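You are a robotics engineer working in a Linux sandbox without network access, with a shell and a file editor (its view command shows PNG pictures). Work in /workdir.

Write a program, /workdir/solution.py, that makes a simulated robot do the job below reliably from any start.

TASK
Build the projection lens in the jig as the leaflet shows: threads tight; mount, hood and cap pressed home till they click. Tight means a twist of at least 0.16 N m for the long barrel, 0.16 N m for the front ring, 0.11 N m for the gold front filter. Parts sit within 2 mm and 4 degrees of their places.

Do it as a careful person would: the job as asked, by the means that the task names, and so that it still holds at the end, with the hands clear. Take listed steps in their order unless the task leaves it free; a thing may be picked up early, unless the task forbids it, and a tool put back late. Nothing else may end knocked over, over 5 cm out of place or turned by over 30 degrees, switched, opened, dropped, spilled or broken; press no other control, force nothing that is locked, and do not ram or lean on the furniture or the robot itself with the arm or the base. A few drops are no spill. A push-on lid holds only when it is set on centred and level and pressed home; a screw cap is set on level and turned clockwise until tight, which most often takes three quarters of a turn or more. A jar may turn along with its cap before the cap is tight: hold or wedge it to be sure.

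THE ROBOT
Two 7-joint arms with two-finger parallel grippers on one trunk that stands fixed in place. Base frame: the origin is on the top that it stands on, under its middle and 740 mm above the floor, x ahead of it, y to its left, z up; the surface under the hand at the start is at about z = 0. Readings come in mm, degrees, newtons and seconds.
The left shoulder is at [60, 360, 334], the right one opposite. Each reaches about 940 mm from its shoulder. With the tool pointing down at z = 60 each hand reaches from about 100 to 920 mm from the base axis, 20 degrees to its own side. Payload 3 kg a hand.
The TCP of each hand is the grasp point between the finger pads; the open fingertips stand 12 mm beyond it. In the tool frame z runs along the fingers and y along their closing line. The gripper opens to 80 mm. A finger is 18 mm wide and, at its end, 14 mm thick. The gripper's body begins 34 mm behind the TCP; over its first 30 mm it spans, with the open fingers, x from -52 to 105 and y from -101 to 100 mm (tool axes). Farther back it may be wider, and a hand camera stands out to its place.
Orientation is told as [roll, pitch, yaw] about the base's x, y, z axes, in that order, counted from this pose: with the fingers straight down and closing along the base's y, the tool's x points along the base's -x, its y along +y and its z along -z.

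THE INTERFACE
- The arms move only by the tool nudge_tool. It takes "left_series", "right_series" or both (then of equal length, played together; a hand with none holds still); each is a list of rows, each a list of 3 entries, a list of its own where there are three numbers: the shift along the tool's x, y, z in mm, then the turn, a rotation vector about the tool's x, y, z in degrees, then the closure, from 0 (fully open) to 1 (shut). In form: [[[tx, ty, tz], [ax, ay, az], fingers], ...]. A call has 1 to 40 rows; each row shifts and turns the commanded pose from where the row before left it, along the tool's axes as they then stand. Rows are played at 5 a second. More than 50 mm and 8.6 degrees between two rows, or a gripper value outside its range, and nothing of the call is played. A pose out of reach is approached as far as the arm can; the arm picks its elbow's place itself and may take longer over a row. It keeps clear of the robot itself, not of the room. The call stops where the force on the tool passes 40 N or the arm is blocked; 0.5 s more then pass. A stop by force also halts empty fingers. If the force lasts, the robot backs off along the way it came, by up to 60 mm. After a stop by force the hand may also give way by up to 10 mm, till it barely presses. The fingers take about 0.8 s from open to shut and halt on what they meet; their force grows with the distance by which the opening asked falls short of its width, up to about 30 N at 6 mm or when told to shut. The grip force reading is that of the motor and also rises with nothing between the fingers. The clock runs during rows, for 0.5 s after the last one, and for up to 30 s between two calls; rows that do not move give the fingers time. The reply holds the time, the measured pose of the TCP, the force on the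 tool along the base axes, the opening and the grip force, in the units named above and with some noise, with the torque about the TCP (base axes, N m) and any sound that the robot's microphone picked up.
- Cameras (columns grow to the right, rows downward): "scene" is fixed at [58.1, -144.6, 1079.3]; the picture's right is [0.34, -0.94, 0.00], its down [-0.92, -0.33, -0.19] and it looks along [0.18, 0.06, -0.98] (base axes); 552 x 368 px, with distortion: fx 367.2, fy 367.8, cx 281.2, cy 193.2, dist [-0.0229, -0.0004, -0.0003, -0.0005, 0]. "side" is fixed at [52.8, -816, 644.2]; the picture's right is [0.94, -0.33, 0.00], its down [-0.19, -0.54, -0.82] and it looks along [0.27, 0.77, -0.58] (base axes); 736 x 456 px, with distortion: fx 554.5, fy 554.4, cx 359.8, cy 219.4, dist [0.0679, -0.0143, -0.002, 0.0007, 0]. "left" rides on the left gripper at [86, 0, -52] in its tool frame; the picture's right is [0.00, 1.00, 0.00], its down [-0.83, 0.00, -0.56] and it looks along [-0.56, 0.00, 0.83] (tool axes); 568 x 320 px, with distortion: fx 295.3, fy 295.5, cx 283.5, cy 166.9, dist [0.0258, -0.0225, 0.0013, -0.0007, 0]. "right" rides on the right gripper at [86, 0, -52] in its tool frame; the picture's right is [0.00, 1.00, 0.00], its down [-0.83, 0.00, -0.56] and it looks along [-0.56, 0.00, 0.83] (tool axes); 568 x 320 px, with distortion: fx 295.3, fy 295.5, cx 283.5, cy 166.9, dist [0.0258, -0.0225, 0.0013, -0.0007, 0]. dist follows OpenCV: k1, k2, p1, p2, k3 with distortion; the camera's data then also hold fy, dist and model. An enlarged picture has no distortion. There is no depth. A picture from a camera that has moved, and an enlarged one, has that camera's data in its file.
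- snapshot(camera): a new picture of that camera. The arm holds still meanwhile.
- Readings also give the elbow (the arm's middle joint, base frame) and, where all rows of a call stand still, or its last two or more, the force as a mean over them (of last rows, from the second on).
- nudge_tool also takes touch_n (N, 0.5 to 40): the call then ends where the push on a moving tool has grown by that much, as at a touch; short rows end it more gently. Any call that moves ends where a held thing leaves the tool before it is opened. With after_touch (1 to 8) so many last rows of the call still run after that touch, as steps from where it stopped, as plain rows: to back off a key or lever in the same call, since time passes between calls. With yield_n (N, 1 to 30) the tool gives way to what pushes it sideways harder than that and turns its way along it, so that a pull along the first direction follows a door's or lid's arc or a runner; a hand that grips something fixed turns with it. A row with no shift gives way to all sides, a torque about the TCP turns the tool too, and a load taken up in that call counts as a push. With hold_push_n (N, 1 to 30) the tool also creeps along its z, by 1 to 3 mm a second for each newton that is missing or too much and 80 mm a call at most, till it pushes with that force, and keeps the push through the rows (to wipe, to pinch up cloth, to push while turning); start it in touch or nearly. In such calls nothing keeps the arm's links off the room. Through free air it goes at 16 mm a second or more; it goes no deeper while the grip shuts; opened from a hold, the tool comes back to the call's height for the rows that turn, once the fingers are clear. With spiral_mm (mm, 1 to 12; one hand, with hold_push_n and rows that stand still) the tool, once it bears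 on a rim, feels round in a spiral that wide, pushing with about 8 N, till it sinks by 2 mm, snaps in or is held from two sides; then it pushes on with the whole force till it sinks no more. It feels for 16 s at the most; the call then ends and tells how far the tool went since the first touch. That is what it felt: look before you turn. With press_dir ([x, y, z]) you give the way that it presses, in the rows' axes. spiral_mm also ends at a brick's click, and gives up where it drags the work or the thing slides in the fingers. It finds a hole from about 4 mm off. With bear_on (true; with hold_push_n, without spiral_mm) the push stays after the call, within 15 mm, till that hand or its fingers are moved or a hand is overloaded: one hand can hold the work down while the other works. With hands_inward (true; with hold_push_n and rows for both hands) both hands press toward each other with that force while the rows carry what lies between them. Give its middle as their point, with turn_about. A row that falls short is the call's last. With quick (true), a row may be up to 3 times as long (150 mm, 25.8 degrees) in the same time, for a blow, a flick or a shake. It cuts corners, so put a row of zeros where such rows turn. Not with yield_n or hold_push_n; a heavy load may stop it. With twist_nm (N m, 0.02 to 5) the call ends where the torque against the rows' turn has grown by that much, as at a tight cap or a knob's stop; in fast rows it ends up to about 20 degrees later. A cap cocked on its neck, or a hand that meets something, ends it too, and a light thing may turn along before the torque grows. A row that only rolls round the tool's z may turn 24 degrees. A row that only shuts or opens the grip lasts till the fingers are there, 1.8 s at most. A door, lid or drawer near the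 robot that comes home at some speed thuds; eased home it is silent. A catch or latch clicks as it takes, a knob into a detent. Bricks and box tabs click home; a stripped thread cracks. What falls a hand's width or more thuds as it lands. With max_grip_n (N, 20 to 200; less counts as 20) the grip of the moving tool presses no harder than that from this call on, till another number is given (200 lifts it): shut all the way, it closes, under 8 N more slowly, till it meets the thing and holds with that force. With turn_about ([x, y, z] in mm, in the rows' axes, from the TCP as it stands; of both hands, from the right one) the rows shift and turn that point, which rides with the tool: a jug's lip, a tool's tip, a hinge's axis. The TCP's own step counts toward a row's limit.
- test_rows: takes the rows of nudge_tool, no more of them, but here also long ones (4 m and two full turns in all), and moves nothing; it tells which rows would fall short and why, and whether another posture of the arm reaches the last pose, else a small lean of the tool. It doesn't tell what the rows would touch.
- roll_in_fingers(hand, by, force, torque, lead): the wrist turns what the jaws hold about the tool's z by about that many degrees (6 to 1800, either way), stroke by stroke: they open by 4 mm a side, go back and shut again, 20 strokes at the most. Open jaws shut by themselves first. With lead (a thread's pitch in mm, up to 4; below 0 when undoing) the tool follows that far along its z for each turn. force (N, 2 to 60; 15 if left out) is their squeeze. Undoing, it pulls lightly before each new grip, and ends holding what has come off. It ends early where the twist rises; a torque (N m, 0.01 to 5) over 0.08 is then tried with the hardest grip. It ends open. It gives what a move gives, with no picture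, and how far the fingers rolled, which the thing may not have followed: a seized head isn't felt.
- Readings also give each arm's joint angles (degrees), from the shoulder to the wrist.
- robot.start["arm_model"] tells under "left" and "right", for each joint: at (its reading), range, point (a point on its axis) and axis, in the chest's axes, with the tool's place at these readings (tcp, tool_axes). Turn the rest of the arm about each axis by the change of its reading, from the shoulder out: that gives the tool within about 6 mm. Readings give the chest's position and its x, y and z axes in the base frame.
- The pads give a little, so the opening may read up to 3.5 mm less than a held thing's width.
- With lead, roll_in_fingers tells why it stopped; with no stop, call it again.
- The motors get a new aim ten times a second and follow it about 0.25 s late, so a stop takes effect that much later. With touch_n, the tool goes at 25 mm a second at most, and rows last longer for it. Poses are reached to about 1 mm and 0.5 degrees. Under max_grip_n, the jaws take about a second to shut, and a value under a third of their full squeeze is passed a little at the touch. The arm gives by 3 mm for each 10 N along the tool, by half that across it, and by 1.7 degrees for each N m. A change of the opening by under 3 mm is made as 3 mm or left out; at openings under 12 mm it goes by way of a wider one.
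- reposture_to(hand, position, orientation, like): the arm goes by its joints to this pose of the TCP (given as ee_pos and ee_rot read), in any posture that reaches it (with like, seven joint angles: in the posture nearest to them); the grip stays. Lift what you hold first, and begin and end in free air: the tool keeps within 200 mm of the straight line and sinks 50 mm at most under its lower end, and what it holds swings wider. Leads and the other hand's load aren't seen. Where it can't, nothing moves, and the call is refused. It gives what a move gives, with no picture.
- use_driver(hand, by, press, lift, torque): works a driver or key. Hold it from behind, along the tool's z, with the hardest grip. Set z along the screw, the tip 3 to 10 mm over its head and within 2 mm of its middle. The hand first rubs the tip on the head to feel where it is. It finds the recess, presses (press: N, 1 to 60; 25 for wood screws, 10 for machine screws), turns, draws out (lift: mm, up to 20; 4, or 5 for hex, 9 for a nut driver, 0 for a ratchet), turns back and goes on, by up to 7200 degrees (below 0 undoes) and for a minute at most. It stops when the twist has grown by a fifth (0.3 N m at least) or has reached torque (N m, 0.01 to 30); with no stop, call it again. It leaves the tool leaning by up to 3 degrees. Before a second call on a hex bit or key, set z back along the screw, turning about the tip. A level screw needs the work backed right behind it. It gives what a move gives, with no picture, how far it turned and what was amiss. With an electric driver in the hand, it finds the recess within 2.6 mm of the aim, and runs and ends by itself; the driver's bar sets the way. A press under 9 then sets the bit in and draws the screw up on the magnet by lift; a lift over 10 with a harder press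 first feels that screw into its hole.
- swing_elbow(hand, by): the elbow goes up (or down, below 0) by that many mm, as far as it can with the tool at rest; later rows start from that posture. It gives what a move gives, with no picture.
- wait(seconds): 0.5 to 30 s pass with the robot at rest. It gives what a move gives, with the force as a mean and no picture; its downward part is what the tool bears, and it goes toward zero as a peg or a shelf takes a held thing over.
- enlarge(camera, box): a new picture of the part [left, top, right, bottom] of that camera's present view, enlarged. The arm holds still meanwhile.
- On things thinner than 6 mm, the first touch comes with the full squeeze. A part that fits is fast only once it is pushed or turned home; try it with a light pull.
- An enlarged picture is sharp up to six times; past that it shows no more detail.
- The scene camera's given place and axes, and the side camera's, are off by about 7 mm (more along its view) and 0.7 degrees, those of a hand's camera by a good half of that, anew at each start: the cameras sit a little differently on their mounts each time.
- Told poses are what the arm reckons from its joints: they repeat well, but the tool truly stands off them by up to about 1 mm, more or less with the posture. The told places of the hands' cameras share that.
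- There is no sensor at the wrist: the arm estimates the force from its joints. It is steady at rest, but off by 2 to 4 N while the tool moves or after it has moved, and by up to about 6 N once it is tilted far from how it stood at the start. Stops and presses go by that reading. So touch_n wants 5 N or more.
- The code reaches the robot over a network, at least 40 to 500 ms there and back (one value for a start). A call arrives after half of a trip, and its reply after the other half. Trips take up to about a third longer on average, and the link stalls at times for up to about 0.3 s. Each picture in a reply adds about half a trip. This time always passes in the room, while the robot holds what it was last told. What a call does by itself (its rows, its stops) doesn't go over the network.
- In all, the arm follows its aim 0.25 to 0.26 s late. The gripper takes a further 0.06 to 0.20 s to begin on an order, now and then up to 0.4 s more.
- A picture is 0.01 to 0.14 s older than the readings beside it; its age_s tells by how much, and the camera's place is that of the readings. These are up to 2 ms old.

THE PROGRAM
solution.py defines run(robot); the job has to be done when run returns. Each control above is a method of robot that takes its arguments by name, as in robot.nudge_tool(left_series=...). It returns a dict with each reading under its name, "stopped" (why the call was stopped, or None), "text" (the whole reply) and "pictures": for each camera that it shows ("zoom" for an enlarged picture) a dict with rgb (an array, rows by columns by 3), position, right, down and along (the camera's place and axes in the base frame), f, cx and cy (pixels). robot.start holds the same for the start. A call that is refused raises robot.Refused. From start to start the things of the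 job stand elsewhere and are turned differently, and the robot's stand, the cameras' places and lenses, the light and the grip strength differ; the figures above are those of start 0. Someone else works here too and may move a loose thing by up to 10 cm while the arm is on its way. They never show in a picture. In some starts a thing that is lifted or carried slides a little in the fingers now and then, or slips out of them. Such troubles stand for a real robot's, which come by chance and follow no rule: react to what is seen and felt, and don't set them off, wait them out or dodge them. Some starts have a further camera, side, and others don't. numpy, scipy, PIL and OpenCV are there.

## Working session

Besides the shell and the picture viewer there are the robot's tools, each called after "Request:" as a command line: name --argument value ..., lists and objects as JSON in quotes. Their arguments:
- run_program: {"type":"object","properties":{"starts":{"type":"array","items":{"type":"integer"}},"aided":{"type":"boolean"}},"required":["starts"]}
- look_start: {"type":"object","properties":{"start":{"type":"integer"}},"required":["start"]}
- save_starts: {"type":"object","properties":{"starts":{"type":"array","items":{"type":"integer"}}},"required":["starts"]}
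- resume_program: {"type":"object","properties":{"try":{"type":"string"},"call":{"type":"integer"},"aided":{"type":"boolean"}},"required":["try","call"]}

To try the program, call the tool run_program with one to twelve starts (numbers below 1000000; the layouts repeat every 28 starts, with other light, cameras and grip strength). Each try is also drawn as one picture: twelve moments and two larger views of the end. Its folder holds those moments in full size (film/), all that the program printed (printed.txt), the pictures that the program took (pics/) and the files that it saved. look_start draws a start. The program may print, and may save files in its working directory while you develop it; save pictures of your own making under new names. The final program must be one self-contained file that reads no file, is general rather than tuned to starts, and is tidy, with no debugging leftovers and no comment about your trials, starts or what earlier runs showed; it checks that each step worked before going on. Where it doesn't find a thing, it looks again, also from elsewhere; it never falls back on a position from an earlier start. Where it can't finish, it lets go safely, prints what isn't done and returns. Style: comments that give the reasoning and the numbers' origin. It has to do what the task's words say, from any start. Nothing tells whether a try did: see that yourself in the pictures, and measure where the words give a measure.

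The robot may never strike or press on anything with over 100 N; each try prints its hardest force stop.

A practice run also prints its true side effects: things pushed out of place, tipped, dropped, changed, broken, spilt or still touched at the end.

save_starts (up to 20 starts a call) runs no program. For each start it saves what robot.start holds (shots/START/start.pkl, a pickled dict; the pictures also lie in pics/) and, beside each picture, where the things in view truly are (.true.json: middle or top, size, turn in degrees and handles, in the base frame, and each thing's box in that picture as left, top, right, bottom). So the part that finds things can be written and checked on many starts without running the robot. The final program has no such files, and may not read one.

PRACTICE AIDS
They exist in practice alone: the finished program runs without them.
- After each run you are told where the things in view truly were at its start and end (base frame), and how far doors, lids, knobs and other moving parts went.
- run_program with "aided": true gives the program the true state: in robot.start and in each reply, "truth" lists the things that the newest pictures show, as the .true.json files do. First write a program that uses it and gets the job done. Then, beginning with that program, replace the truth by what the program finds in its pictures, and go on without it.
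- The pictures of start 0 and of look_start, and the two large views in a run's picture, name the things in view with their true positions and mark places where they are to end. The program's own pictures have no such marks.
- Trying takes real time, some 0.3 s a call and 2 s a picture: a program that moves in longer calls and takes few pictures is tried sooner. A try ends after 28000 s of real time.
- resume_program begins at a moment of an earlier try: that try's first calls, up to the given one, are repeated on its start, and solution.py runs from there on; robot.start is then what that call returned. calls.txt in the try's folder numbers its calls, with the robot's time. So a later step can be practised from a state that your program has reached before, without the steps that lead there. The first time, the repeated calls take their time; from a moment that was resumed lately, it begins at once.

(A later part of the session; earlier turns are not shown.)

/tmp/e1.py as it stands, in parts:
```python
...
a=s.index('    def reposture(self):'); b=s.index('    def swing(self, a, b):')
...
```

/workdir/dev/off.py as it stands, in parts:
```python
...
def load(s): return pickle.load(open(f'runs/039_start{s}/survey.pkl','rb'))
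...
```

Request:
run_program --starts '[287,288,289,290,291,292,293,294,295,296,297,298]'

```text
start 287: the program ran to its end; ended at 1038 s after 489 calls; force stops 0; side effects: none; picture: runs/070_start287/film.png
truly, at the start (base frame, mm): gold lens cell middle [329.0, 108.0, 8.0], turned -12.0 degrees; spacer ring middle [420.0, 259.0, 7.0], turned -13.0 degrees; red lens cell middle [514.0, -118.0, 8.0], turned 130.0 degrees; aperture stop middle [422.0, 109.0, 7.0], turned 73.0 degrees; green lens cell middle [463.0, 367.0, 8.0], turned -39.0 degrees; spacer ring middle [150.0, -31.0, 7.0], turned -48.0 degrees; blue lens cell middle [508.0, 162.0, 8.0], turned 10.0 degrees; aperture ring middle [229.0, -22.0, 8.0], turned 94.0 degrees; orange trim ring middle [369.0, -236.0, 6.0], turned -96.0 degrees; ribbed focus ring middle [285.0, -229.0, 22.0], turned -67.0 degrees; square lens mount middle [218.0, 239.0, 10.0], turned 115.0 degrees; long barrel middle [553.0, -420.0, 25.0], turned 92.0 degrees; front ring middle [372.0, -147.0, 10.0], turned -101.0 degrees; gold front filter middle [404.0, -428.0, 7.0], turned 141.0 degrees; lens hood middle [518.0, 76.0, 14.0], turned -131.0 degrees; white lens cap middle [509.0, -283.0, 8.0], turned 10.0 degrees
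truly, at the end (base frame, mm): gold lens cell middle [390.0, -20.0, 34.0], turned -45.0 degrees; spacer ring middle [390.0, -20.0, 88.0], turned -85.0 degrees; red lens cell middle [390.0, -20.0, 56.0], turned 180.0 degrees; aperture stop middle [390.0, -20.0, 66.0], turned 7.0 degrees; green lens cell middle [390.0, -20.0, 77.0], turned -126.0 degrees; spacer ring middle [390.0, -20.0, 45.0], turned -124.0 degrees; blue lens cell middle [390.0, -20.0, 99.0], turned -96.0 degrees; aperture ring middle [390.0, -20.0, 35.0], turned 29.0 degrees; orange trim ring middle [390.0, -20.0, 49.0], turned 139.0 degrees; ribbed focus ring middle [390.0, -20.0, 76.0], turned -74.0 degrees; square lens mount middle [390.0, -20.0, 20.0], turned 1.0 degrees; long barrel middle [390.0, -20.0, 65.0], turned -74.0 degrees; front ring middle [390.0, -20.0, 109.0], turned -135.0 degrees; gold front filter middle [390.0, -20.0, 123.0], turned 155.0 degrees; lens hood middle [390.0, -20.0, 134.0], turned -88.0 degrees; white lens cap middle [390.0, -20.0, 149.0], turned 1.0 degrees
The lens is built.

start 288: the program ran to its end; ended at 1017 s after 658 calls; force stops 0; side effects: none; picture: runs/070_start288/film.png
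truly, at the start (base frame, mm): gold lens cell middle [479.0, 273.0, 8.0], turned -109.0 degrees; spacer ring middle [358.0, 236.0, 7.0], turned 90.0 degrees; red lens cell middle [312.0, 173.0, 8.0], turned 112.0 degrees; aperture stop middle [259.0, 277.0, 7.0], turned 126.0 degrees; green lens cell middle [21.0, 188.0, 8.0], turned 18.0 degrees; spacer ring middle [117.0, 40.0, 7.0], turned 0.0 degrees; blue lens cell middle [452.0, 112.0, 8.0], turned 129.0 degrees; aperture ring middle [223.0, -298.0, 8.0], turned -112.0 degrees; orange trim ring middle [450.0, -61.0, 6.0], turned 74.0 degrees; ribbed focus ring middle [295.0, -158.0, 22.0], turned 179.0 degrees; square lens mount middle [364.0, 404.0, 10.0], turned 138.0 degrees; long barrel middle [397.0, -360.0, 25.0], turned 103.0 degrees; front ring middle [79.0, -131.0, 10.0], turned 105.0 degrees; gold front filter middle [465.0, -246.0, 7.0], turned -106.0 degrees; lens hood middle [215.0, 50.0, 14.0], turned 83.0 degrees; white lens cap middle [536.0, -369.0, 8.0], turned -62.0 degrees
truly, at the end (base frame, mm): gold lens cell middle [340.0, 30.0, 34.0], turned 174.0 degrees; spacer ring middle [340.0, 30.0, 45.0], turned 36.0 degrees; red lens cell middle [340.0, 30.0, 56.0], turned 55.0 degrees; aperture stop middle [340.0, 30.0, 66.0], turned 67.0 degrees; green lens cell middle [340.0, 30.0, 77.0], turned -37.0 degrees; spacer ring middle [340.0, 30.0, 88.0], turned -75.0 degrees; blue lens cell middle [340.0, 30.0, 99.0], turned -175.0 degrees; aperture ring middle [340.0, 30.0, 35.0], turned 111.0 degrees; orange trim ring middle [340.0, 31.0, 49.0], turned 122.0 degrees; ribbed focus ring middle [340.0, 30.0, 76.0], turned 159.0 degrees; square lens mount middle [340.0, 30.0, 20.0], turned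 1.0 degrees; long barrel middle [340.0, 30.0, 65.0], turned -79.0 degrees; front ring middle [340.0, 30.0, 109.0], turned 93.0 degrees; gold front filter middle [340.0, 30.0, 123.0], turned -113.0 degrees; lens hood middle [340.0, 30.0, 134.0], turned 17.0 degrees; white lens cap middle [340.0, 30.0, 149.0], turned -47.0 degrees
The lens is built.

start 289: the program ran to its end; ended at 1018 s after 687 calls; force stops 0; side effects: none; picture: runs/070_start289/film.png
truly, at the start (base frame, mm): gold lens cell middle [280.0, 263.0, 8.0], turned 6.0 degrees; spacer ring middle [456.0, 31.0, 7.0], turned 175.0 degrees; red lens cell middle [136.0, 131.0, 8.0], turned 116.0 degrees; aperture stop middle [208.0, 273.0, 7.0], turned -127.0 degrees; green lens cell middle [334.0, 401.0, 8.0], turned 19.0 degrees; spacer ring middle [372.0, 207.0, 7.0], turned 159.0 degrees; blue lens cell middle [450.0, -93.0, 8.0], turned -75.0 degrees; aperture ring middle [216.0, -300.0, 8.0], turned -58.0 degrees; orange trim ring middle [309.0, -161.0, 6.0], turned -107.0 degrees; ribbed focus ring middle [344.0, -246.0, 22.0], turned -73.0 degrees; square lens mount middle [217.0, 170.0, 10.0], turned -179.0 degrees; long barrel middle [443.0, -240.0, 25.0], turned 64.0 degrees; front ring middle [614.0, -361.0, 10.0], turned 54.0 degrees; gold front filter middle [87.0, -71.0, 7.0], turned -113.0 degrees; lens hood middle [186.0, 20.0, 14.0], turned -138.0 degrees; white lens cap middle [422.0, -449.0, 8.0], turned -66.0 degrees
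truly, at the end (base frame, mm): gold lens cell middle [340.0, -19.0, 34.0], turned -49.0 degrees; spacer ring middle [340.0, -20.0, 45.0], turned -97.0 degrees; red lens cell middle [340.0, -20.0, 56.0], turned 59.0 degrees; aperture stop middle [340.0, -20.0, 66.0], turned -152.0 degrees; green lens cell middle [340.0, -20.0, 77.0], turned -73.0 degrees; spacer ring middle [340.0, -20.0, 88.0], turned 93.0 degrees; blue lens cell middle [340.0, -20.0, 99.0], turned -174.0 degrees; aperture ring middle [340.0, -20.0, 35.0], turned -88.0 degrees; orange trim ring middle [340.0, -19.0, 49.0], turned 176.0 degrees; ribbed focus ring middle [340.0, -20.0, 76.0], turned -78.0 degrees; square lens mount middle [340.0, -20.0, 20.0], turned 90.0 degrees; long barrel middle [340.0, -20.0, 65.0], turned -25.0 degrees; front ring middle [340.0, -20.0, 109.0], turned 54.0 degrees; gold front filter middle [340.0, -20.0, 123.0], turned 157.0 degrees; lens hood middle [340.0, -20.0, 134.0], turned 165.0 degrees; white lens cap middle [340.0, -20.0, 149.0], turned -28.0 degrees
The lens is built.

start 290: the program ran to its end; ended at 1047 s after 545 calls; force stops 0; side effects: none; picture: runs/070_start290/film.png
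truly, at the start (base frame, mm): gold lens cell middle [260.0, 214.0, 8.0], turned -98.0 degrees; spacer ring middle [318.0, 62.0, 7.0], turned 73.0 degrees; red lens cell middle [505.0, -54.0, 8.0], turned -178.0 degrees; aperture stop middle [392.0, -10.0, 7.0], turned 26.0 degrees; green lens cell middle [216.0, 50.0, 8.0], turned 20.0 degrees; spacer ring middle [459.0, 22.0, 7.0], turned -21.0 degrees; blue lens cell middle [576.0, 160.0, 8.0], turned -96.0 degrees; aperture ring middle [184.0, -350.0, 8.0], turned -9.0 degrees; orange trim ring middle [496.0, -162.0, 6.0], turned 65.0 degrees; ribbed focus ring middle [192.0, -223.0, 22.0], turned 161.0 degrees; square lens mount middle [241.0, -57.0, 10.0], turned -25.0 degrees; long barrel middle [411.0, -505.0, 25.0], turned -79.0 degrees; front ring middle [428.0, -402.0, 10.0], turned -100.0 degrees; gold front filter middle [309.0, -419.0, 7.0], turned 74.0 degrees; lens hood middle [592.0, -398.0, 14.0], turned -149.0 degrees; white lens cap middle [397.0, -251.0, 8.0], turned -93.0 degrees
truly, at the end (base frame, mm): gold lens cell middle [390.0, -120.0, 34.0], turned -155.0 degrees; spacer ring middle [390.0, -120.0, 88.0], turned 30.0 degrees; red lens cell middle [390.0, -120.0, 56.0], turned -117.0 degrees; aperture stop middle [390.0, -120.0, 67.0], turned -25.0 degrees; green lens cell middle [390.0, -120.0, 77.0], turned -11.0 degrees; spacer ring middle [390.0, -120.0, 45.0], turned -65.0 degrees; blue lens cell middle [390.0, -120.0, 99.0], turned -170.0 degrees; aperture ring middle [390.0, -120.0, 35.0], turned -39.0 degrees; orange trim ring middle [390.0, -119.0, 49.0], turned 83.0 degrees; ribbed focus ring middle [390.0, -120.0, 76.0], turned 143.0 degrees; square lens mount middle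 [390.0, -120.0, 20.0], turned -89.0 degrees; long barrel middle [390.0, -120.0, 65.0], turned -98.0 degrees; front ring middle [390.0, -120.0, 109.0], turned -114.0 degrees; gold front filter middle [390.0, -120.0, 123.0], turned 74.0 degrees; lens hood middle [390.0, -120.0, 134.0], turned 177.0 degrees; white lens cap middle [390.0, -120.0, 149.0], turned -106.0 degrees
The lens is built.

start 291: the program ran to its end; ended at 1139 s after 897 calls; force stops 0; side effects: none; picture: runs/070_start291/film.png
truly, at the start (base frame, mm): gold lens cell middle [470.0, 61.0, 8.0], turned 167.0 degrees; spacer ring middle [354.0, 143.0, 7.0], turned 98.0 degrees; red lens cell middle [268.0, 183.0, 8.0], turned -22.0 degrees; aperture stop middle [274.0, 113.0, 7.0], turned -69.0 degrees; green lens cell middle [78.0, 180.0, 8.0], turned -150.0 degrees; spacer ring middle [177.0, 3.0, 7.0], turned -84.0 degrees; blue lens cell middle [305.0, 379.0, 8.0], turned -49.0 degrees; aperture ring middle [350.0, -164.0, 8.0], turned 54.0 degrees; orange trim ring middle [452.0, -43.0, 6.0], turned 23.0 degrees; ribbed focus ring middle [153.0, -209.0, 22.0], turned -27.0 degrees; square lens mount middle [357.0, 292.0, 10.0], turned -78.0 degrees; long barrel middle [456.0, -373.0, 25.0], turned -95.0 degrees; front ring middle [214.0, -93.0, 10.0], turned -39.0 degrees; gold front filter middle [298.0, -286.0, 7.0], turned -143.0 degrees; lens hood middle [445.0, -225.0, 14.0], turned 79.0 degrees; white lens cap middle [367.0, -427.0, 8.0], turned 90.0 degrees
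truly, at the end (base frame, mm): gold lens cell middle [340.0, -20.0, 34.0], turned 49.0 degrees; spacer ring middle [340.0, -20.0, 45.0], turned 19.0 degrees; red lens cell middle [340.0, -20.0, 56.0], turned -75.0 degrees; aperture stop middle [340.0, -20.0, 66.0], turned -127.0 degrees; green lens cell middle [340.0, -20.0, 77.0], turned 120.0 degrees; spacer ring middle [340.0, -20.0, 88.0], turned -163.0 degrees; blue lens cell middle [340.0, -20.0, 99.0], turned -93.0 degrees; aperture ring middle [340.0, -20.0, 35.0], turned 25.0 degrees; orange trim ring middle [340.0, -20.0, 49.0], turned 51.0 degrees; ribbed focus ring middle [340.0, -20.0, 76.0], turned -80.0 degrees; square lens mount middle [340.0, -20.0, 20.0], turned 91.0 degrees; long barrel middle [340.0, -20.0, 65.0], turned -91.0 degrees; front ring middle [340.0, -20.0, 109.0], turned -68.0 degrees; gold front filter middle [340.0, -20.0, 123.0], turned -171.0 degrees; lens hood middle [340.0, -20.0, 134.0], turned 72.0 degrees; white lens cap middle [340.0, -20.0, 149.0], turned 122.0 degrees
the orange trim ring is not where it was seen; looking again
The lens is built.

start 292: the program ran to its end; ended at 1117 s after 627 calls; force stops 0; side effects: none; picture: runs/070_start292/film.png
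truly, at the start (base frame, mm): gold lens cell middle [339.0, 283.0, 8.0], turned -87.0 degrees; spacer ring middle [493.0, -56.0, 7.0], turned -14.0 degrees; red lens cell middle [448.0, 175.0, 8.0], turned 56.0 degrees; aperture stop middle [82.0, 73.0, 7.0], turned -180.0 degrees; green lens cell middle [376.0, 158.0, 8.0], turned 163.0 degrees; spacer ring middle [389.0, 36.0, 7.0], turned -78.0 degrees; blue lens cell middle [298.0, -7.0, 8.0], turned 177.0 degrees; aperture ring middle [484.0, -274.0, 8.0], turned -106.0 degrees; orange trim ring middle [254.0, -106.0, 6.0], turned -159.0 degrees; ribbed focus ring middle [575.0, -390.0, 22.0], turned 99.0 degrees; square lens mount middle [473.0, 51.0, 10.0], turned 102.0 degrees; long barrel middle [514.0, -563.0, 25.0], turned -12.0 degrees; front ring middle [313.0, -361.0, 10.0], turned 40.0 degrees; gold front filter middle [211.0, -195.0, 7.0], turned -4.0 degrees; lens hood middle [478.0, -151.0, 14.0], turned -49.0 degrees; white lens cap middle [364.0, -270.0, 8.0], turned 91.0 degrees
truly, at the end (base frame, mm): gold lens cell middle [390.0, -120.0, 34.0], turned -163.0 degrees; spacer ring middle [390.0, -120.0, 45.0], turned -163.0 degrees; red lens cell middle [390.0, -120.0, 56.0], turned -99.0 degrees; aperture stop middle [390.0, -120.0, 66.0], turned -69.0 degrees; green lens cell middle [390.0, -120.0, 77.0], turned 114.0 degrees; spacer ring middle [390.0, -120.0, 88.0], turned -126.0 degrees; blue lens cell middle [390.0, -120.0, 99.0], turned 116.0 degrees; aperture ring middle [390.0, -120.0, 35.0], turned -158.0 degrees; orange trim ring middle [390.0, -120.0, 49.0], turned 87.0 degrees; ribbed focus ring middle [390.0, -120.0, 76.0], turned 90.0 degrees; square lens mount middle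 [390.0, -120.0, 20.0], turned 91.0 degrees; long barrel middle [390.0, -120.0, 65.0], turned -85.0 degrees; front ring middle [390.0, -120.0, 109.0], turned 14.0 degrees; gold front filter middle [390.0, -120.0, 123.0], turned -90.0 degrees; lens hood middle [390.0, -120.0, 134.0], turned -50.0 degrees; white lens cap middle [390.0, -120.0, 149.0], turned 73.0 degrees
the aperture stop catches 4.9 mm above its place; looking again
The lens is built.

start 293: the program ran to its end; ended at 1730 s after 1150 calls; force stops 0; side effects: none; picture: runs/070_start293/film.png
truly, at the start (base frame, mm): gold lens cell middle [437.0, 50.0, 8.0], turned 171.0 degrees; spacer ring middle [306.0, 127.0, 7.0], turned 48.0 degrees; red lens cell middle [377.0, 224.0, 8.0], turned -3.0 degrees; aperture stop middle [283.0, 4.0, 7.0], turned -37.0 degrees; green lens cell middle [219.0, 79.0, 8.0], turned -88.0 degrees; spacer ring middle [485.0, 202.0, 7.0], turned 70.0 degrees; blue lens cell middle [162.0, 211.0, 8.0], turned -81.0 degrees; aperture ring middle [429.0, -395.0, 8.0], turned 99.0 degrees; orange trim ring middle [209.0, -334.0, 6.0], turned 40.0 degrees; ribbed focus ring middle [361.0, -518.0, 22.0], turned -11.0 degrees; square lens mount middle [446.0, -95.0, 10.0], turned 177.0 degrees; long barrel middle [350.0, -290.0, 25.0], turned 70.0 degrees; front ring middle [172.0, -44.0, 10.0], turned 70.0 degrees; gold front filter middle [237.0, -439.0, 7.0], turned -31.0 degrees; lens hood middle [208.0, -233.0, 14.0], turned 166.0 degrees; white lens cap middle [574.0, -445.0, 8.0], turned 86.0 degrees
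truly, at the end (base frame, mm): gold lens cell middle [340.0, -120.0, 34.0], turned -139.0 degrees; spacer ring middle [340.0, -120.0, 45.0], turned 1.0 degrees; red lens cell middle [340.0, -120.0, 56.0], turned -54.0 degrees; aperture stop middle [340.0, -120.0, 66.0], turned -60.0 degrees; green lens cell middle [340.0, -120.0, 77.0], turned -153.0 degrees; spacer ring middle [340.0, -120.0, 88.0], turned 27.0 degrees; blue lens cell middle [340.0, -120.0, 99.0], turned -86.0 degrees; aperture ring middle [340.0, -120.0, 35.0], turned 105.0 degrees; orange trim ring middle [341.0, -120.0, 49.0], turned -117.0 degrees; ribbed focus ring middle [340.0, -120.0, 76.0], turned 21.0 degrees; square lens mount middle [340.0, -120.0, 20.0], turned -179.0 degrees; long barrel middle [340.0, -120.0, 65.0], turned -91.0 degrees; front ring middle [340.0, -120.0, 109.0], turned -14.0 degrees; gold front filter middle [340.0, -120.0, 123.0], turned -33.0 degrees; lens hood middle [340.0, -120.0, 134.0], turned -166.0 degrees; white lens cap middle [340.0, -120.0, 149.0], turned 62.0 degrees
the square mount catches 3.4 mm above its place; looking again
the square mount catches 3.2 mm above its place; looking again
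the blue cell is no longer in the hand; looking again
the right arm was stopped: out of reach; looking again
the lens hood is not where it was seen; looking again
The lens is built.

start 294: the program ran to its end; ended at 1106 s after 813 calls; force stops 0; side effects: none; picture: runs/070_start294/film.png
truly, at the start (base frame, mm): gold lens cell middle [199.0, 191.0, 8.0], turned -150.0 degrees; spacer ring middle [444.0, 272.0, 7.0], turned 17.0 degrees; red lens cell middle [259.0, 61.0, 8.0], turned -77.0 degrees; aperture stop middle [229.0, 256.0, 7.0], turned 80.0 degrees; green lens cell middle [564.0, 244.0, 8.0], turned 32.0 degrees; spacer ring middle [431.0, 109.0, 7.0], turned -157.0 degrees; blue lens cell middle [361.0, 156.0, 8.0], turned 84.0 degrees; aperture ring middle [198.0, -278.0, 8.0], turned 35.0 degrees; orange trim ring middle [434.0, -194.0, 6.0], turned 61.0 degrees; ribbed focus ring middle [398.0, -382.0, 22.0], turned -78.0 degrees; square lens mount middle [230.0, -121.0, 10.0], turned 111.0 degrees; long barrel middle [304.0, -324.0, 25.0], turned 124.0 degrees; front ring middle [567.0, -301.0, 10.0], turned -154.0 degrees; gold front filter middle [346.0, -243.0, 7.0], turned -74.0 degrees; lens hood middle [508.0, 104.0, 14.0], turned 5.0 degrees; white lens cap middle [333.0, -154.0, 8.0], turned -132.0 degrees
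truly, at the end (base frame, mm): gold lens cell middle [390.0, -20.0, 34.0], turned 163.0 degrees; spacer ring middle [390.0, -20.0, 88.0], turned -56.0 degrees; red lens cell middle [390.0, -20.0, 56.0], turned -115.0 degrees; aperture stop middle [390.0, -20.0, 66.0], turned 27.0 degrees; green lens cell middle [390.0, -20.0, 77.0], turned -41.0 degrees; spacer ring middle [390.0, -20.0, 45.0], turned -129.0 degrees; blue lens cell middle [390.0, -20.0, 99.0], turned 27.0 degrees; aperture ring middle [390.0, -20.0, 35.0], turned 130.0 degrees; orange trim ring middle [390.0, -20.0, 49.0], turned 25.0 degrees; ribbed focus ring middle [390.0, -20.0, 76.0], turned -76.0 degrees; square lens mount middle [390.0, -20.0, 20.0], turned 91.0 degrees; long barrel middle [390.0, -20.0, 65.0], turned -17.0 degrees; front ring middle [390.0, -20.0, 109.0], turned -174.0 degrees; gold front filter middle [390.0, -20.0, 123.0], turned -92.0 degrees; lens hood middle [390.0, -20.0, 134.0], turned 36.0 degrees; white lens cap middle [390.0, -20.0, 149.0], turned -153.0 degrees
the long barrel catches 74.3 mm above its place; looking again
The lens is built.

start 295: the program ran to its end; ended at 2763 s after 2116 calls; force stops 0; side effects: none; picture: runs/070_start295/film.png
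truly, at the start (base frame, mm): gold lens cell middle [406.0, 78.0, 8.0], turned 73.0 degrees; spacer ring middle [190.0, 167.0, 7.0], turned 144.0 degrees; red lens cell middle [102.0, 226.0, 8.0], turned -63.0 degrees; aperture stop middle [301.0, 180.0, 7.0], turned 34.0 degrees; green lens cell middle [441.0, 181.0, 8.0], turned -100.0 degrees; spacer ring middle [277.0, 362.0, 7.0], turned 33.0 degrees; blue lens cell middle [263.0, -127.0, 8.0], turned -76.0 degrees; aperture ring middle [363.0, -157.0, 8.0], turned 157.0 degrees; orange trim ring middle [435.0, -23.0, 6.0], turned -25.0 degrees; ribbed focus ring middle [532.0, -277.0, 22.0], turned 5.0 degrees; square lens mount middle [202.0, 19.0, 10.0], turned 89.0 degrees; long barrel middle [454.0, -380.0, 25.0], turned 163.0 degrees; front ring middle [472.0, -188.0, 10.0], turned 102.0 degrees; gold front filter middle [338.0, -289.0, 7.0], turned 119.0 degrees; lens hood middle [217.0, -336.0, 14.0], turned 113.0 degrees; white lens cap middle [341.0, -430.0, 8.0], turned -87.0 degrees
truly, at the end (base frame, mm): gold lens cell middle [340.0, -20.0, 34.0], turned -1.0 degrees; spacer ring middle [340.0, -20.0, 45.0], turned 74.0 degrees; aperture stop middle [340.0, -20.0, 67.0], turned -24.0 degrees; green lens cell middle [340.0, -20.0, 77.0], turned 157.0 degrees; spacer ring middle [340.0, -20.0, 88.0], turned -158.0 degrees; blue lens cell middle [340.0, -20.0, 99.0], turned -121.0 degrees; aperture ring middle [340.0, -20.0, 35.0], turned 128.0 degrees; orange trim ring middle [340.0, -20.0, 49.0], turned 80.0 degrees; ribbed focus ring middle [340.0, -20.0, 76.0], turned 18.0 degrees; square lens mount middle [340.0, -20.0, 20.0], turned 0.0 degrees; long barrel middle [340.0, -20.0,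 65.0], turned -83.0 degrees; front ring middle [340.0, -20.0, 109.0], turned 147.0 degrees; gold front filter middle [340.0, -20.0, 123.0], turned 117.0 degrees; lens hood middle [340.0, -20.0, 134.0], turned 100.0 degrees; white lens cap middle [340.0, -20.0, 151.0], turned -134.0 degrees
the gold cell catches 3.2 mm above its place; looking again
the red cell is no longer in the hand; looking again
the spacer ring is no longer in the hand; looking again
the hand did not get down to the orange trim ring; looking again
the orange trim ring could not be taken from above; looking again
the orange trim ring could not be taken from above; looking again
the orange trim ring could not be taken from above; looking again
the orange trim ring could not be taken from above; looking again
the orange trim ring could not be taken from above; looking again
the white cap is no longer in the hand; looking again
the white cap catches 6.5 mm above its place; looking again
The lens is built.

start 296: the program ran to its end; ended at 1180 s after 604 calls; force stops 0; side effects: none; picture: runs/070_start296/film.png
truly, at the start (base frame, mm): gold lens cell middle [514.0, 334.0, 8.0], turned -87.0 degrees; spacer ring middle [118.0, 224.0, 7.0], turned -131.0 degrees; red lens cell middle [442.0, 415.0, 8.0], turned -37.0 degrees; aperture stop middle [393.0, -45.0, 7.0], turned -129.0 degrees; green lens cell middle [254.0, 504.0, 8.0], turned -53.0 degrees; spacer ring middle [275.0, -58.0, 7.0], turned 120.0 degrees; blue lens cell middle [441.0, 232.0, 8.0], turned -142.0 degrees; aperture ring middle [499.0, 83.0, 8.0], turned -25.0 degrees; orange trim ring middle [363.0, -133.0, 6.0], turned 111.0 degrees; ribbed focus ring middle [151.0, 36.0, 22.0], turned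 -144.0 degrees; square lens mount middle [320.0, 265.0, 10.0], turned -3.0 degrees; long barrel middle [480.0, -335.0, 25.0], turned 69.0 degrees; front ring middle [514.0, -216.0, 10.0], turned 142.0 degrees; gold front filter middle [348.0, -334.0, 7.0], turned 82.0 degrees; lens hood middle [499.0, -29.0, 14.0], turned -161.0 degrees; white lens cap middle [269.0, -207.0, 8.0], turned 135.0 degrees
truly, at the end (base frame, mm): gold lens cell middle [391.0, 80.0, 34.0], turned -166.0 degrees; spacer ring middle [390.0, 80.0, 88.0], turned -69.0 degrees; red lens cell middle [390.0, 80.0, 56.0], turned -127.0 degrees; aperture stop middle [390.0, 80.0, 66.0], turned -162.0 degrees; green lens cell middle [390.0, 80.0, 77.0], turned -107.0 degrees; spacer ring middle [390.0, 80.0, 45.0], turned 107.0 degrees; blue lens cell middle [390.0, 80.0, 99.0], turned 153.0 degrees; aperture ring middle [390.0, 80.0, 35.0], turned 6.0 degrees; orange trim ring middle [390.0, 80.0, 49.0], turned 80.0 degrees; ribbed focus ring middle [390.0, 80.0, 76.0], turned 171.0 degrees; square lens mount middle [390.0, 80.0, 20.0], turned -91.0 degrees; long barrel middle [390.0, 80.0, 65.0], turned -75.0 degrees; front ring middle [390.0, 80.0, 109.0], turned 112.0 degrees; gold front filter middle [390.0, 80.0, 123.0], turned 87.0 degrees; lens hood middle [390.0, 80.0, 134.0], turned -110.0 degrees; white lens cap middle [390.0, 80.0, 149.0], turned 120.0 degrees
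the focus ring is not where it was seen; looking again
The lens is built.

start 297: the program ran to its end; ended at 1258 s after 723 calls; force stops 0; side effects: none; picture: runs/070_start297/film.png
truly, at the start (base frame, mm): gold lens cell middle [326.0, 55.0, 8.0], turned 151.0 degrees; spacer ring middle [398.0, 171.0, 7.0], turned -22.0 degrees; red lens cell middle [128.0, -45.0, 8.0], turned -164.0 degrees; aperture stop middle [161.0, -143.0, 7.0], turned -52.0 degrees; green lens cell middle [396.0, 44.0, 8.0], turned 104.0 degrees; spacer ring middle [280.0, 170.0, 7.0], turned 89.0 degrees; blue lens cell middle [220.0, 79.0, 8.0], turned -50.0 degrees; aperture ring middle [240.0, -413.0, 8.0], turned -148.0 degrees; orange trim ring middle [101.0, -234.0, 6.0], turned 41.0 degrees; ribbed focus ring middle [335.0, -483.0, 22.0], turned 72.0 degrees; square lens mount middle [290.0, -191.0, 10.0], turned -36.0 degrees; long barrel middle [446.0, -440.0, 25.0], turned -94.0 degrees; front ring middle [221.0, -41.0, 10.0], turned -59.0 degrees; gold front filter middle [388.0, -309.0, 7.0], turned 134.0 degrees; lens hood middle [418.0, -196.0, 14.0], turned -7.0 degrees; white lens cap middle [285.0, -325.0, 8.0], turned -96.0 degrees
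truly, at the end (base frame, mm): gold lens cell middle [340.0, -70.0, 34.0], turned 90.0 degrees; spacer ring middle [340.0, -70.0, 45.0], turned -65.0 degrees; red lens cell middle [340.0, -70.0, 56.0], turned -64.0 degrees; aperture stop middle [340.0, -70.0, 67.0], turned -68.0 degrees; green lens cell middle [340.0, -70.0, 77.0], turned 60.0 degrees; spacer ring middle [340.0, -70.0, 88.0], turned 41.0 degrees; blue lens cell middle [340.0, -70.0, 99.0], turned -74.0 degrees; aperture ring middle [340.0, -70.0, 35.0], turned 20.0 degrees; orange trim ring middle [340.0, -70.0, 49.0], turned -75.0 degrees; ribbed focus ring middle [340.0, -70.0, 76.0], turned 114.0 degrees; square lens mount middle [340.0, -70.0, 20.0], turned -89.0 degrees; long barrel middle [340.0, -70.0, 65.0], turned -78.0 degrees; front ring middle [340.0, -70.0, 109.0], turned -159.0 degrees; gold front filter middle [340.0, -70.0, 123.0], turned 133.0 degrees; lens hood middle [340.0, -70.0, 134.0], turned 56.0 degrees; white lens cap middle [340.0, -70.0, 149.0], turned -118.0 degrees
the hand did not get down to the red cell; looking again
The lens is built.

start 298: the program ran to its end; ended at 1130 s after 779 calls; force stops 0; side effects: none; picture: runs/070_start298/film.png
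truly, at the start (base frame, mm): gold lens cell middle [197.0, -50.0, 8.0], turned 175.0 degrees; spacer ring middle [268.0, -50.0, 7.0], turned 6.0 degrees; red lens cell middle [264.0, 111.0, 8.0], turned -10.0 degrees; aperture stop middle [209.0, 293.0, 7.0], turned -66.0 degrees; green lens cell middle [347.0, 99.0, 8.0], turned 89.0 degrees; spacer ring middle [155.0, 113.0, 7.0], turned -178.0 degrees; blue lens cell middle [427.0, -20.0, 8.0], turned -27.0 degrees; aperture ring middle [340.0, -260.0, 8.0], turned 98.0 degrees; orange trim ring middle [140.0, -251.0, 6.0], turned -171.0 degrees; ribbed focus ring middle [635.0, -502.0, 22.0], turned -118.0 degrees; square lens mount middle [504.0, -30.0, 10.0], turned -107.0 degrees; long barrel middle [410.0, -443.0, 25.0], turned 75.0 degrees; front ring middle [268.0, -165.0, 10.0], turned 102.0 degrees; gold front filter middle [485.0, -233.0, 7.0], turned 15.0 degrees; lens hood middle [502.0, -124.0, 14.0], turned 138.0 degrees; white lens cap middle [294.0, -434.0, 8.0], turned -180.0 degrees
truly, at the end (base frame, mm): gold lens cell middle [390.0, -120.0, 34.0], turned 111.0 degrees; spacer ring middle [390.0, -120.0, 45.0], turned -45.0 degrees; red lens cell middle [390.0, -120.0, 56.0], turned -70.0 degrees; green lens cell middle [390.0, -120.0, 77.0], turned 37.0 degrees; spacer ring middle [390.0, -120.0, 88.0], turned 163.0 degrees; blue lens cell middle [390.0, -120.0, 99.0], turned -74.0 degrees; aperture ring middle [390.0, -120.0, 35.0], turned 68.0 degrees; orange trim ring middle [390.0, -120.0, 49.0], turned 20.0 degrees; ribbed focus ring middle [390.0, -120.0, 76.0], turned -96.0 degrees; square lens mount middle [390.0, -120.0, 20.0], turned -90.0 degrees; long barrel middle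 [390.0, -120.0, 65.0], turned -95.0 degrees; front ring middle [390.0, -120.0, 109.0], turned 72.0 degrees; gold front filter middle [390.0, -120.0, 123.0], turned -43.0 degrees; lens hood middle [390.0, -120.0, 134.0], turned 33.0 degrees; white lens cap middle [390.0, -120.0, 149.0], turned 134.0 degrees
the lens hood is not where it was seen; looking again
The lens is built.
```

```bash
cd /workdir; md5sum solution.py; cp solution.py old/solution_070.py; cp -r dev old/dev_070; ls runs | tail -14; ls runs/070_start295 runs/070_start295/film; ls runs/070_start295/pics | wc -l; tail -75 runs/070_start295/calls.txt | awk '{printf "%s:%s:%s ", $1,$2,substr($4,1,4)}'
```

```text
53c2498e0e99bfa8d0b8f34e8fef77ee  solution.py
069_start285
069_start286
070_start287
070_start288
070_start289
070_start290
070_start291
070_start292
070_start293
070_start294
070_start295
070_start296
070_start297
070_start298
runs/070_start295:
calls.txt
film
film.png
pics
printed.txt
solution.py

runs/070_start295/film:
00_0s.png
01_50s.png
02_134s.png
03_215s.png
04_425s.png
05_647s.png
06_884s.png
07_1102s.png
08_1502s.png
09_1853s.png
10_2495s.png
11_2763s.png
974
2042:2662.6:enla 2043:2663.0:enla 2044:2665.0:nudg 2045:2665.2:enla 2046:2665.6:enla 2047:2665.9:test 2048:2669.6:nudg 2049:2669.8:test 2050:2671.3:nudg 2051:2673.1:nudg 2052:2673.3:enla 2053:2675.1:nudg 2054:2675.3:enla 2055:2678.4:nudg 2056:2678.7:enla 2057:2680.7:nudg 2058:2680.9:enla 2059:2681.3:enla 2060:2681.6:test 2061:2685.2:nudg 2062:2685.4:enla 2063:2685.7:test 2064:2689.6:nudg 2065:2689.8:enla 2066:2690.1:test 2067:2694.2:nudg 2068:2694.4:enla 2069:2694.7:test 2070:2698.4:nudg 2071:2698.7:enla 2072:2703.1:test 2073:2710.5:nudg 2074:2710.7:enla 2075:2711.9:nudg 2076:2714.7:nudg 2077:2716.2:nudg 2078:2717.5:nudg 2079:2717.7:test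 2080:2720.6:nudg 2081:2721.9:nudg 2082:2724.8:nudg 2083:2726.2:nudg 2084:2728.2:nudg 2085:2728.4:enla 2086:2729.6:nudg 2087:2730.7:nudg 2088:2732.0:nudg 2089:2732.9:nudg 2090:2733.8:nudg 2091:2734.7:nudg 2092:2735.6:nudg 2093:2736.5:nudg 2094:2737.4:nudg 2095:2738.6:nudg 2096:2739.6:nudg 2097:2740.7:nudg 2098:2742.2:nudg 2099:2743.8:nudg 2100:2744.8:nudg 2101:2745.6:nudg 2102:2746.6:nudg 2103:2747.5:nudg 2104:2748.4:nudg 2105:2749.3:nudg 2106:2750.2:nudg 2107:2751.1:nudg 2108:2752.0:nudg 2109:2752.9:nudg 2110:2753.8:nudg 2111:2754.9:nudg 2112:2756.2:nudg 2113:2757.6:nudg 2114:2757.7:enla 2115:2758.0:test 2116:2763.3:nudg 
```

View /workdir/runs/070_start295/film.png

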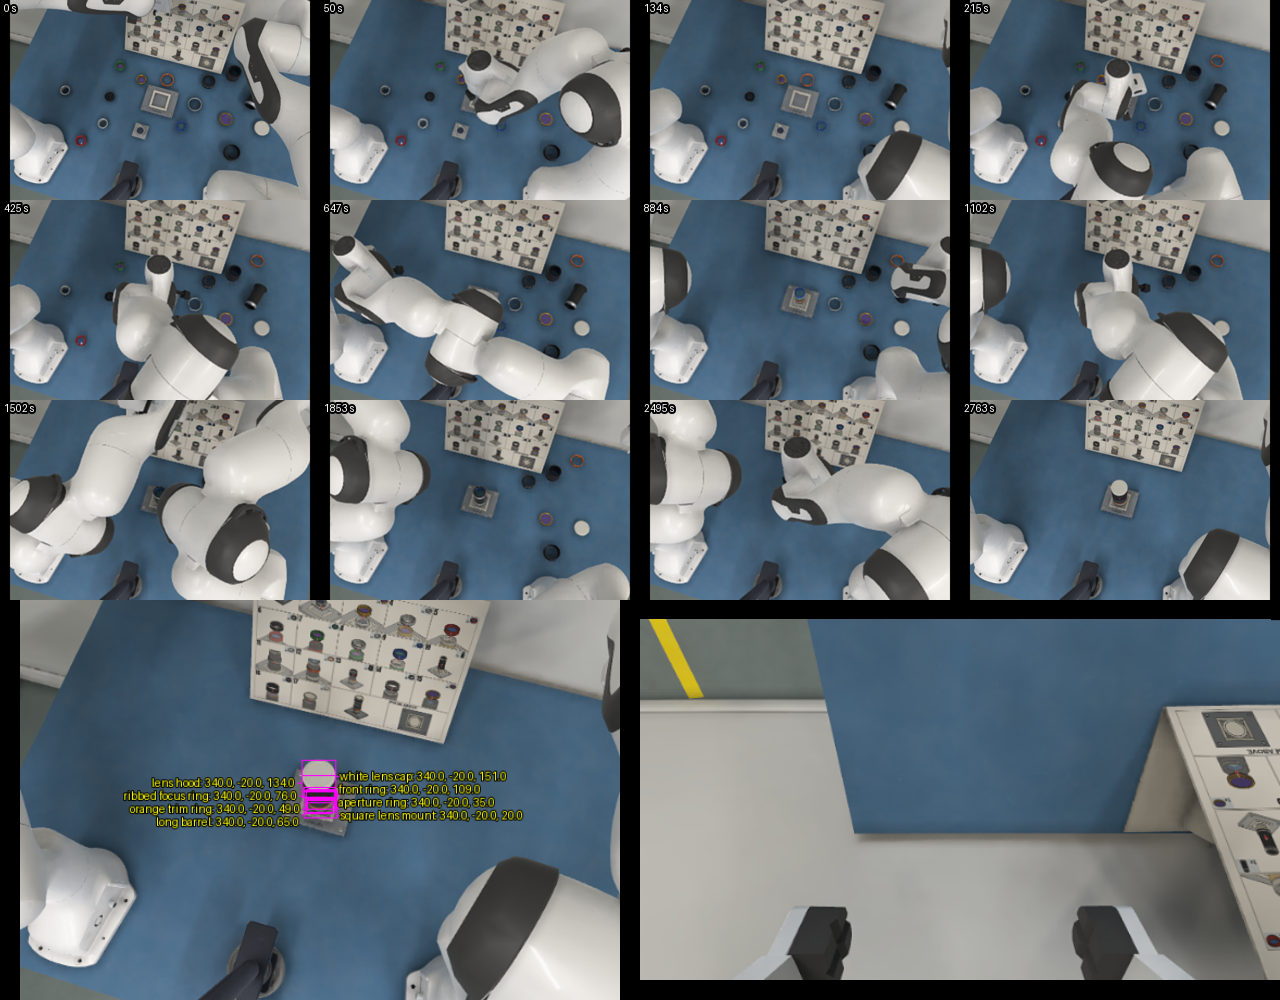

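```bash
cd /workdir; ls runs/070_start295/pics | sed -n '600,604p'; python3 - <<'EOF'
import json,glob,re,numpy as np
fs=sorted(glob.glob('/workdir/runs/070_start295/pics/*.json'))
print(list(json.load(open(fs[300])).keys()))
out=[]
for f in fs:
    d=json.load(open(f)); p=np.array(d['position']); a=np.array(d['along'])
    if p[2]<150 and p[1]<-230 and p[0]>430:
        out.append('%s:%d,%d,%d/%d'%(f.split('/')[-1].split('_')[0],*p,round(np.degrees(np.arcsin(-a[2])))))
print(' '.join(out))
# travel in thumb presses on the cap
for f in sorted(glob.glob('/workdir/runs/06[79]_start*/log.txt')):
    L=open(f).read().split('\n')
    for i,l in enumerate(L):
        if l.startswith('> thumb') and 'white cap' in l:
            rows=[]
            for k in L[i+1:]:
                m=re.search(r'nudg (\d+) .*?\[([-\d.]+), ([-\d.]+), ([-\d.]+)\] \[.*?\] F \[([-\d.]+), ([-\d.]+), ([-\d.]+)\]',k)
                if not m: break
                rows.append((int(m[1]),float(m[4]),float(m[7]),'snap' in k))
            idle=rows[2][2]; pr=[r for r in rows[3:] if r[0]==1]
            t=next((r[1] for r in pr if r[2]-idle>2.5),None)
            print(f.split('/')[-2][-3:],'%.1f'%(t-pr[-1][1]),len(pr),int(pr[-1][3]),end=' | ')
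EOF
```

```text
2116_zoom.png
2117_zoom.json
2117_zoom.png
2119_zoom.json
2119_zoom.png
['position', 'right', 'down', 'along', 'f', 'cx', 'cy', 'age_s']
1011:536,-361,103/56 1057:538,-384,136/56 1071:623,-465,85/44 1085:622,-464,85/44 1098:623,-464,84/44 1111:622,-464,85/44 1125:623,-465,85/44 1177:537,-384,137/56 1192:623,-465,85/44 1205:623,-465,84/44 1218:622,-465,85/44 1232:622,-464,85/44 1245:622,-464,84/44 1298:537,-383,137/56 1312:623,-465,84/44 1325:623,-464,85/44 1338:622,-465,85/44 1352:623,-464,85/44 1365:622,-464,84/44 1418:538,-384,136/56 1432:623,-465,84/44 1445:622,-464,85/44 1458:622,-464,85/44 1471:623,-464,85/44 1485:622,-465,84/44 1537:538,-383,137/56 1552:624,-464,84/44 1565:623,-464,85/44 1578:623,-463,85/44 1591:623,-464,85/44 1604:622,-464,85/44 1657:537,-383,135/55 1671:536,-361,103/56 1688:469,-334,135/55 2056:471,-454,142/56
268 1.1 10 1 | 270 1.3 9 1 | 271 1.2 7 1 | 273 1.4 10 1 | 276 1.3 8 1 | 274 1.2 9 1 | 276 1.0 8 1 | 277 1.2 8 1 | 278 1.1 8 1 | 279 1.4 8 1 | 280 1.1 10 1 | 281 1.2 7 1 | 282 1.2 8 1 | 283 1.0 9 1 | 284 1.2 9 1 | 285 1.2 7 1 | 286 1.2 9 1 | 
```

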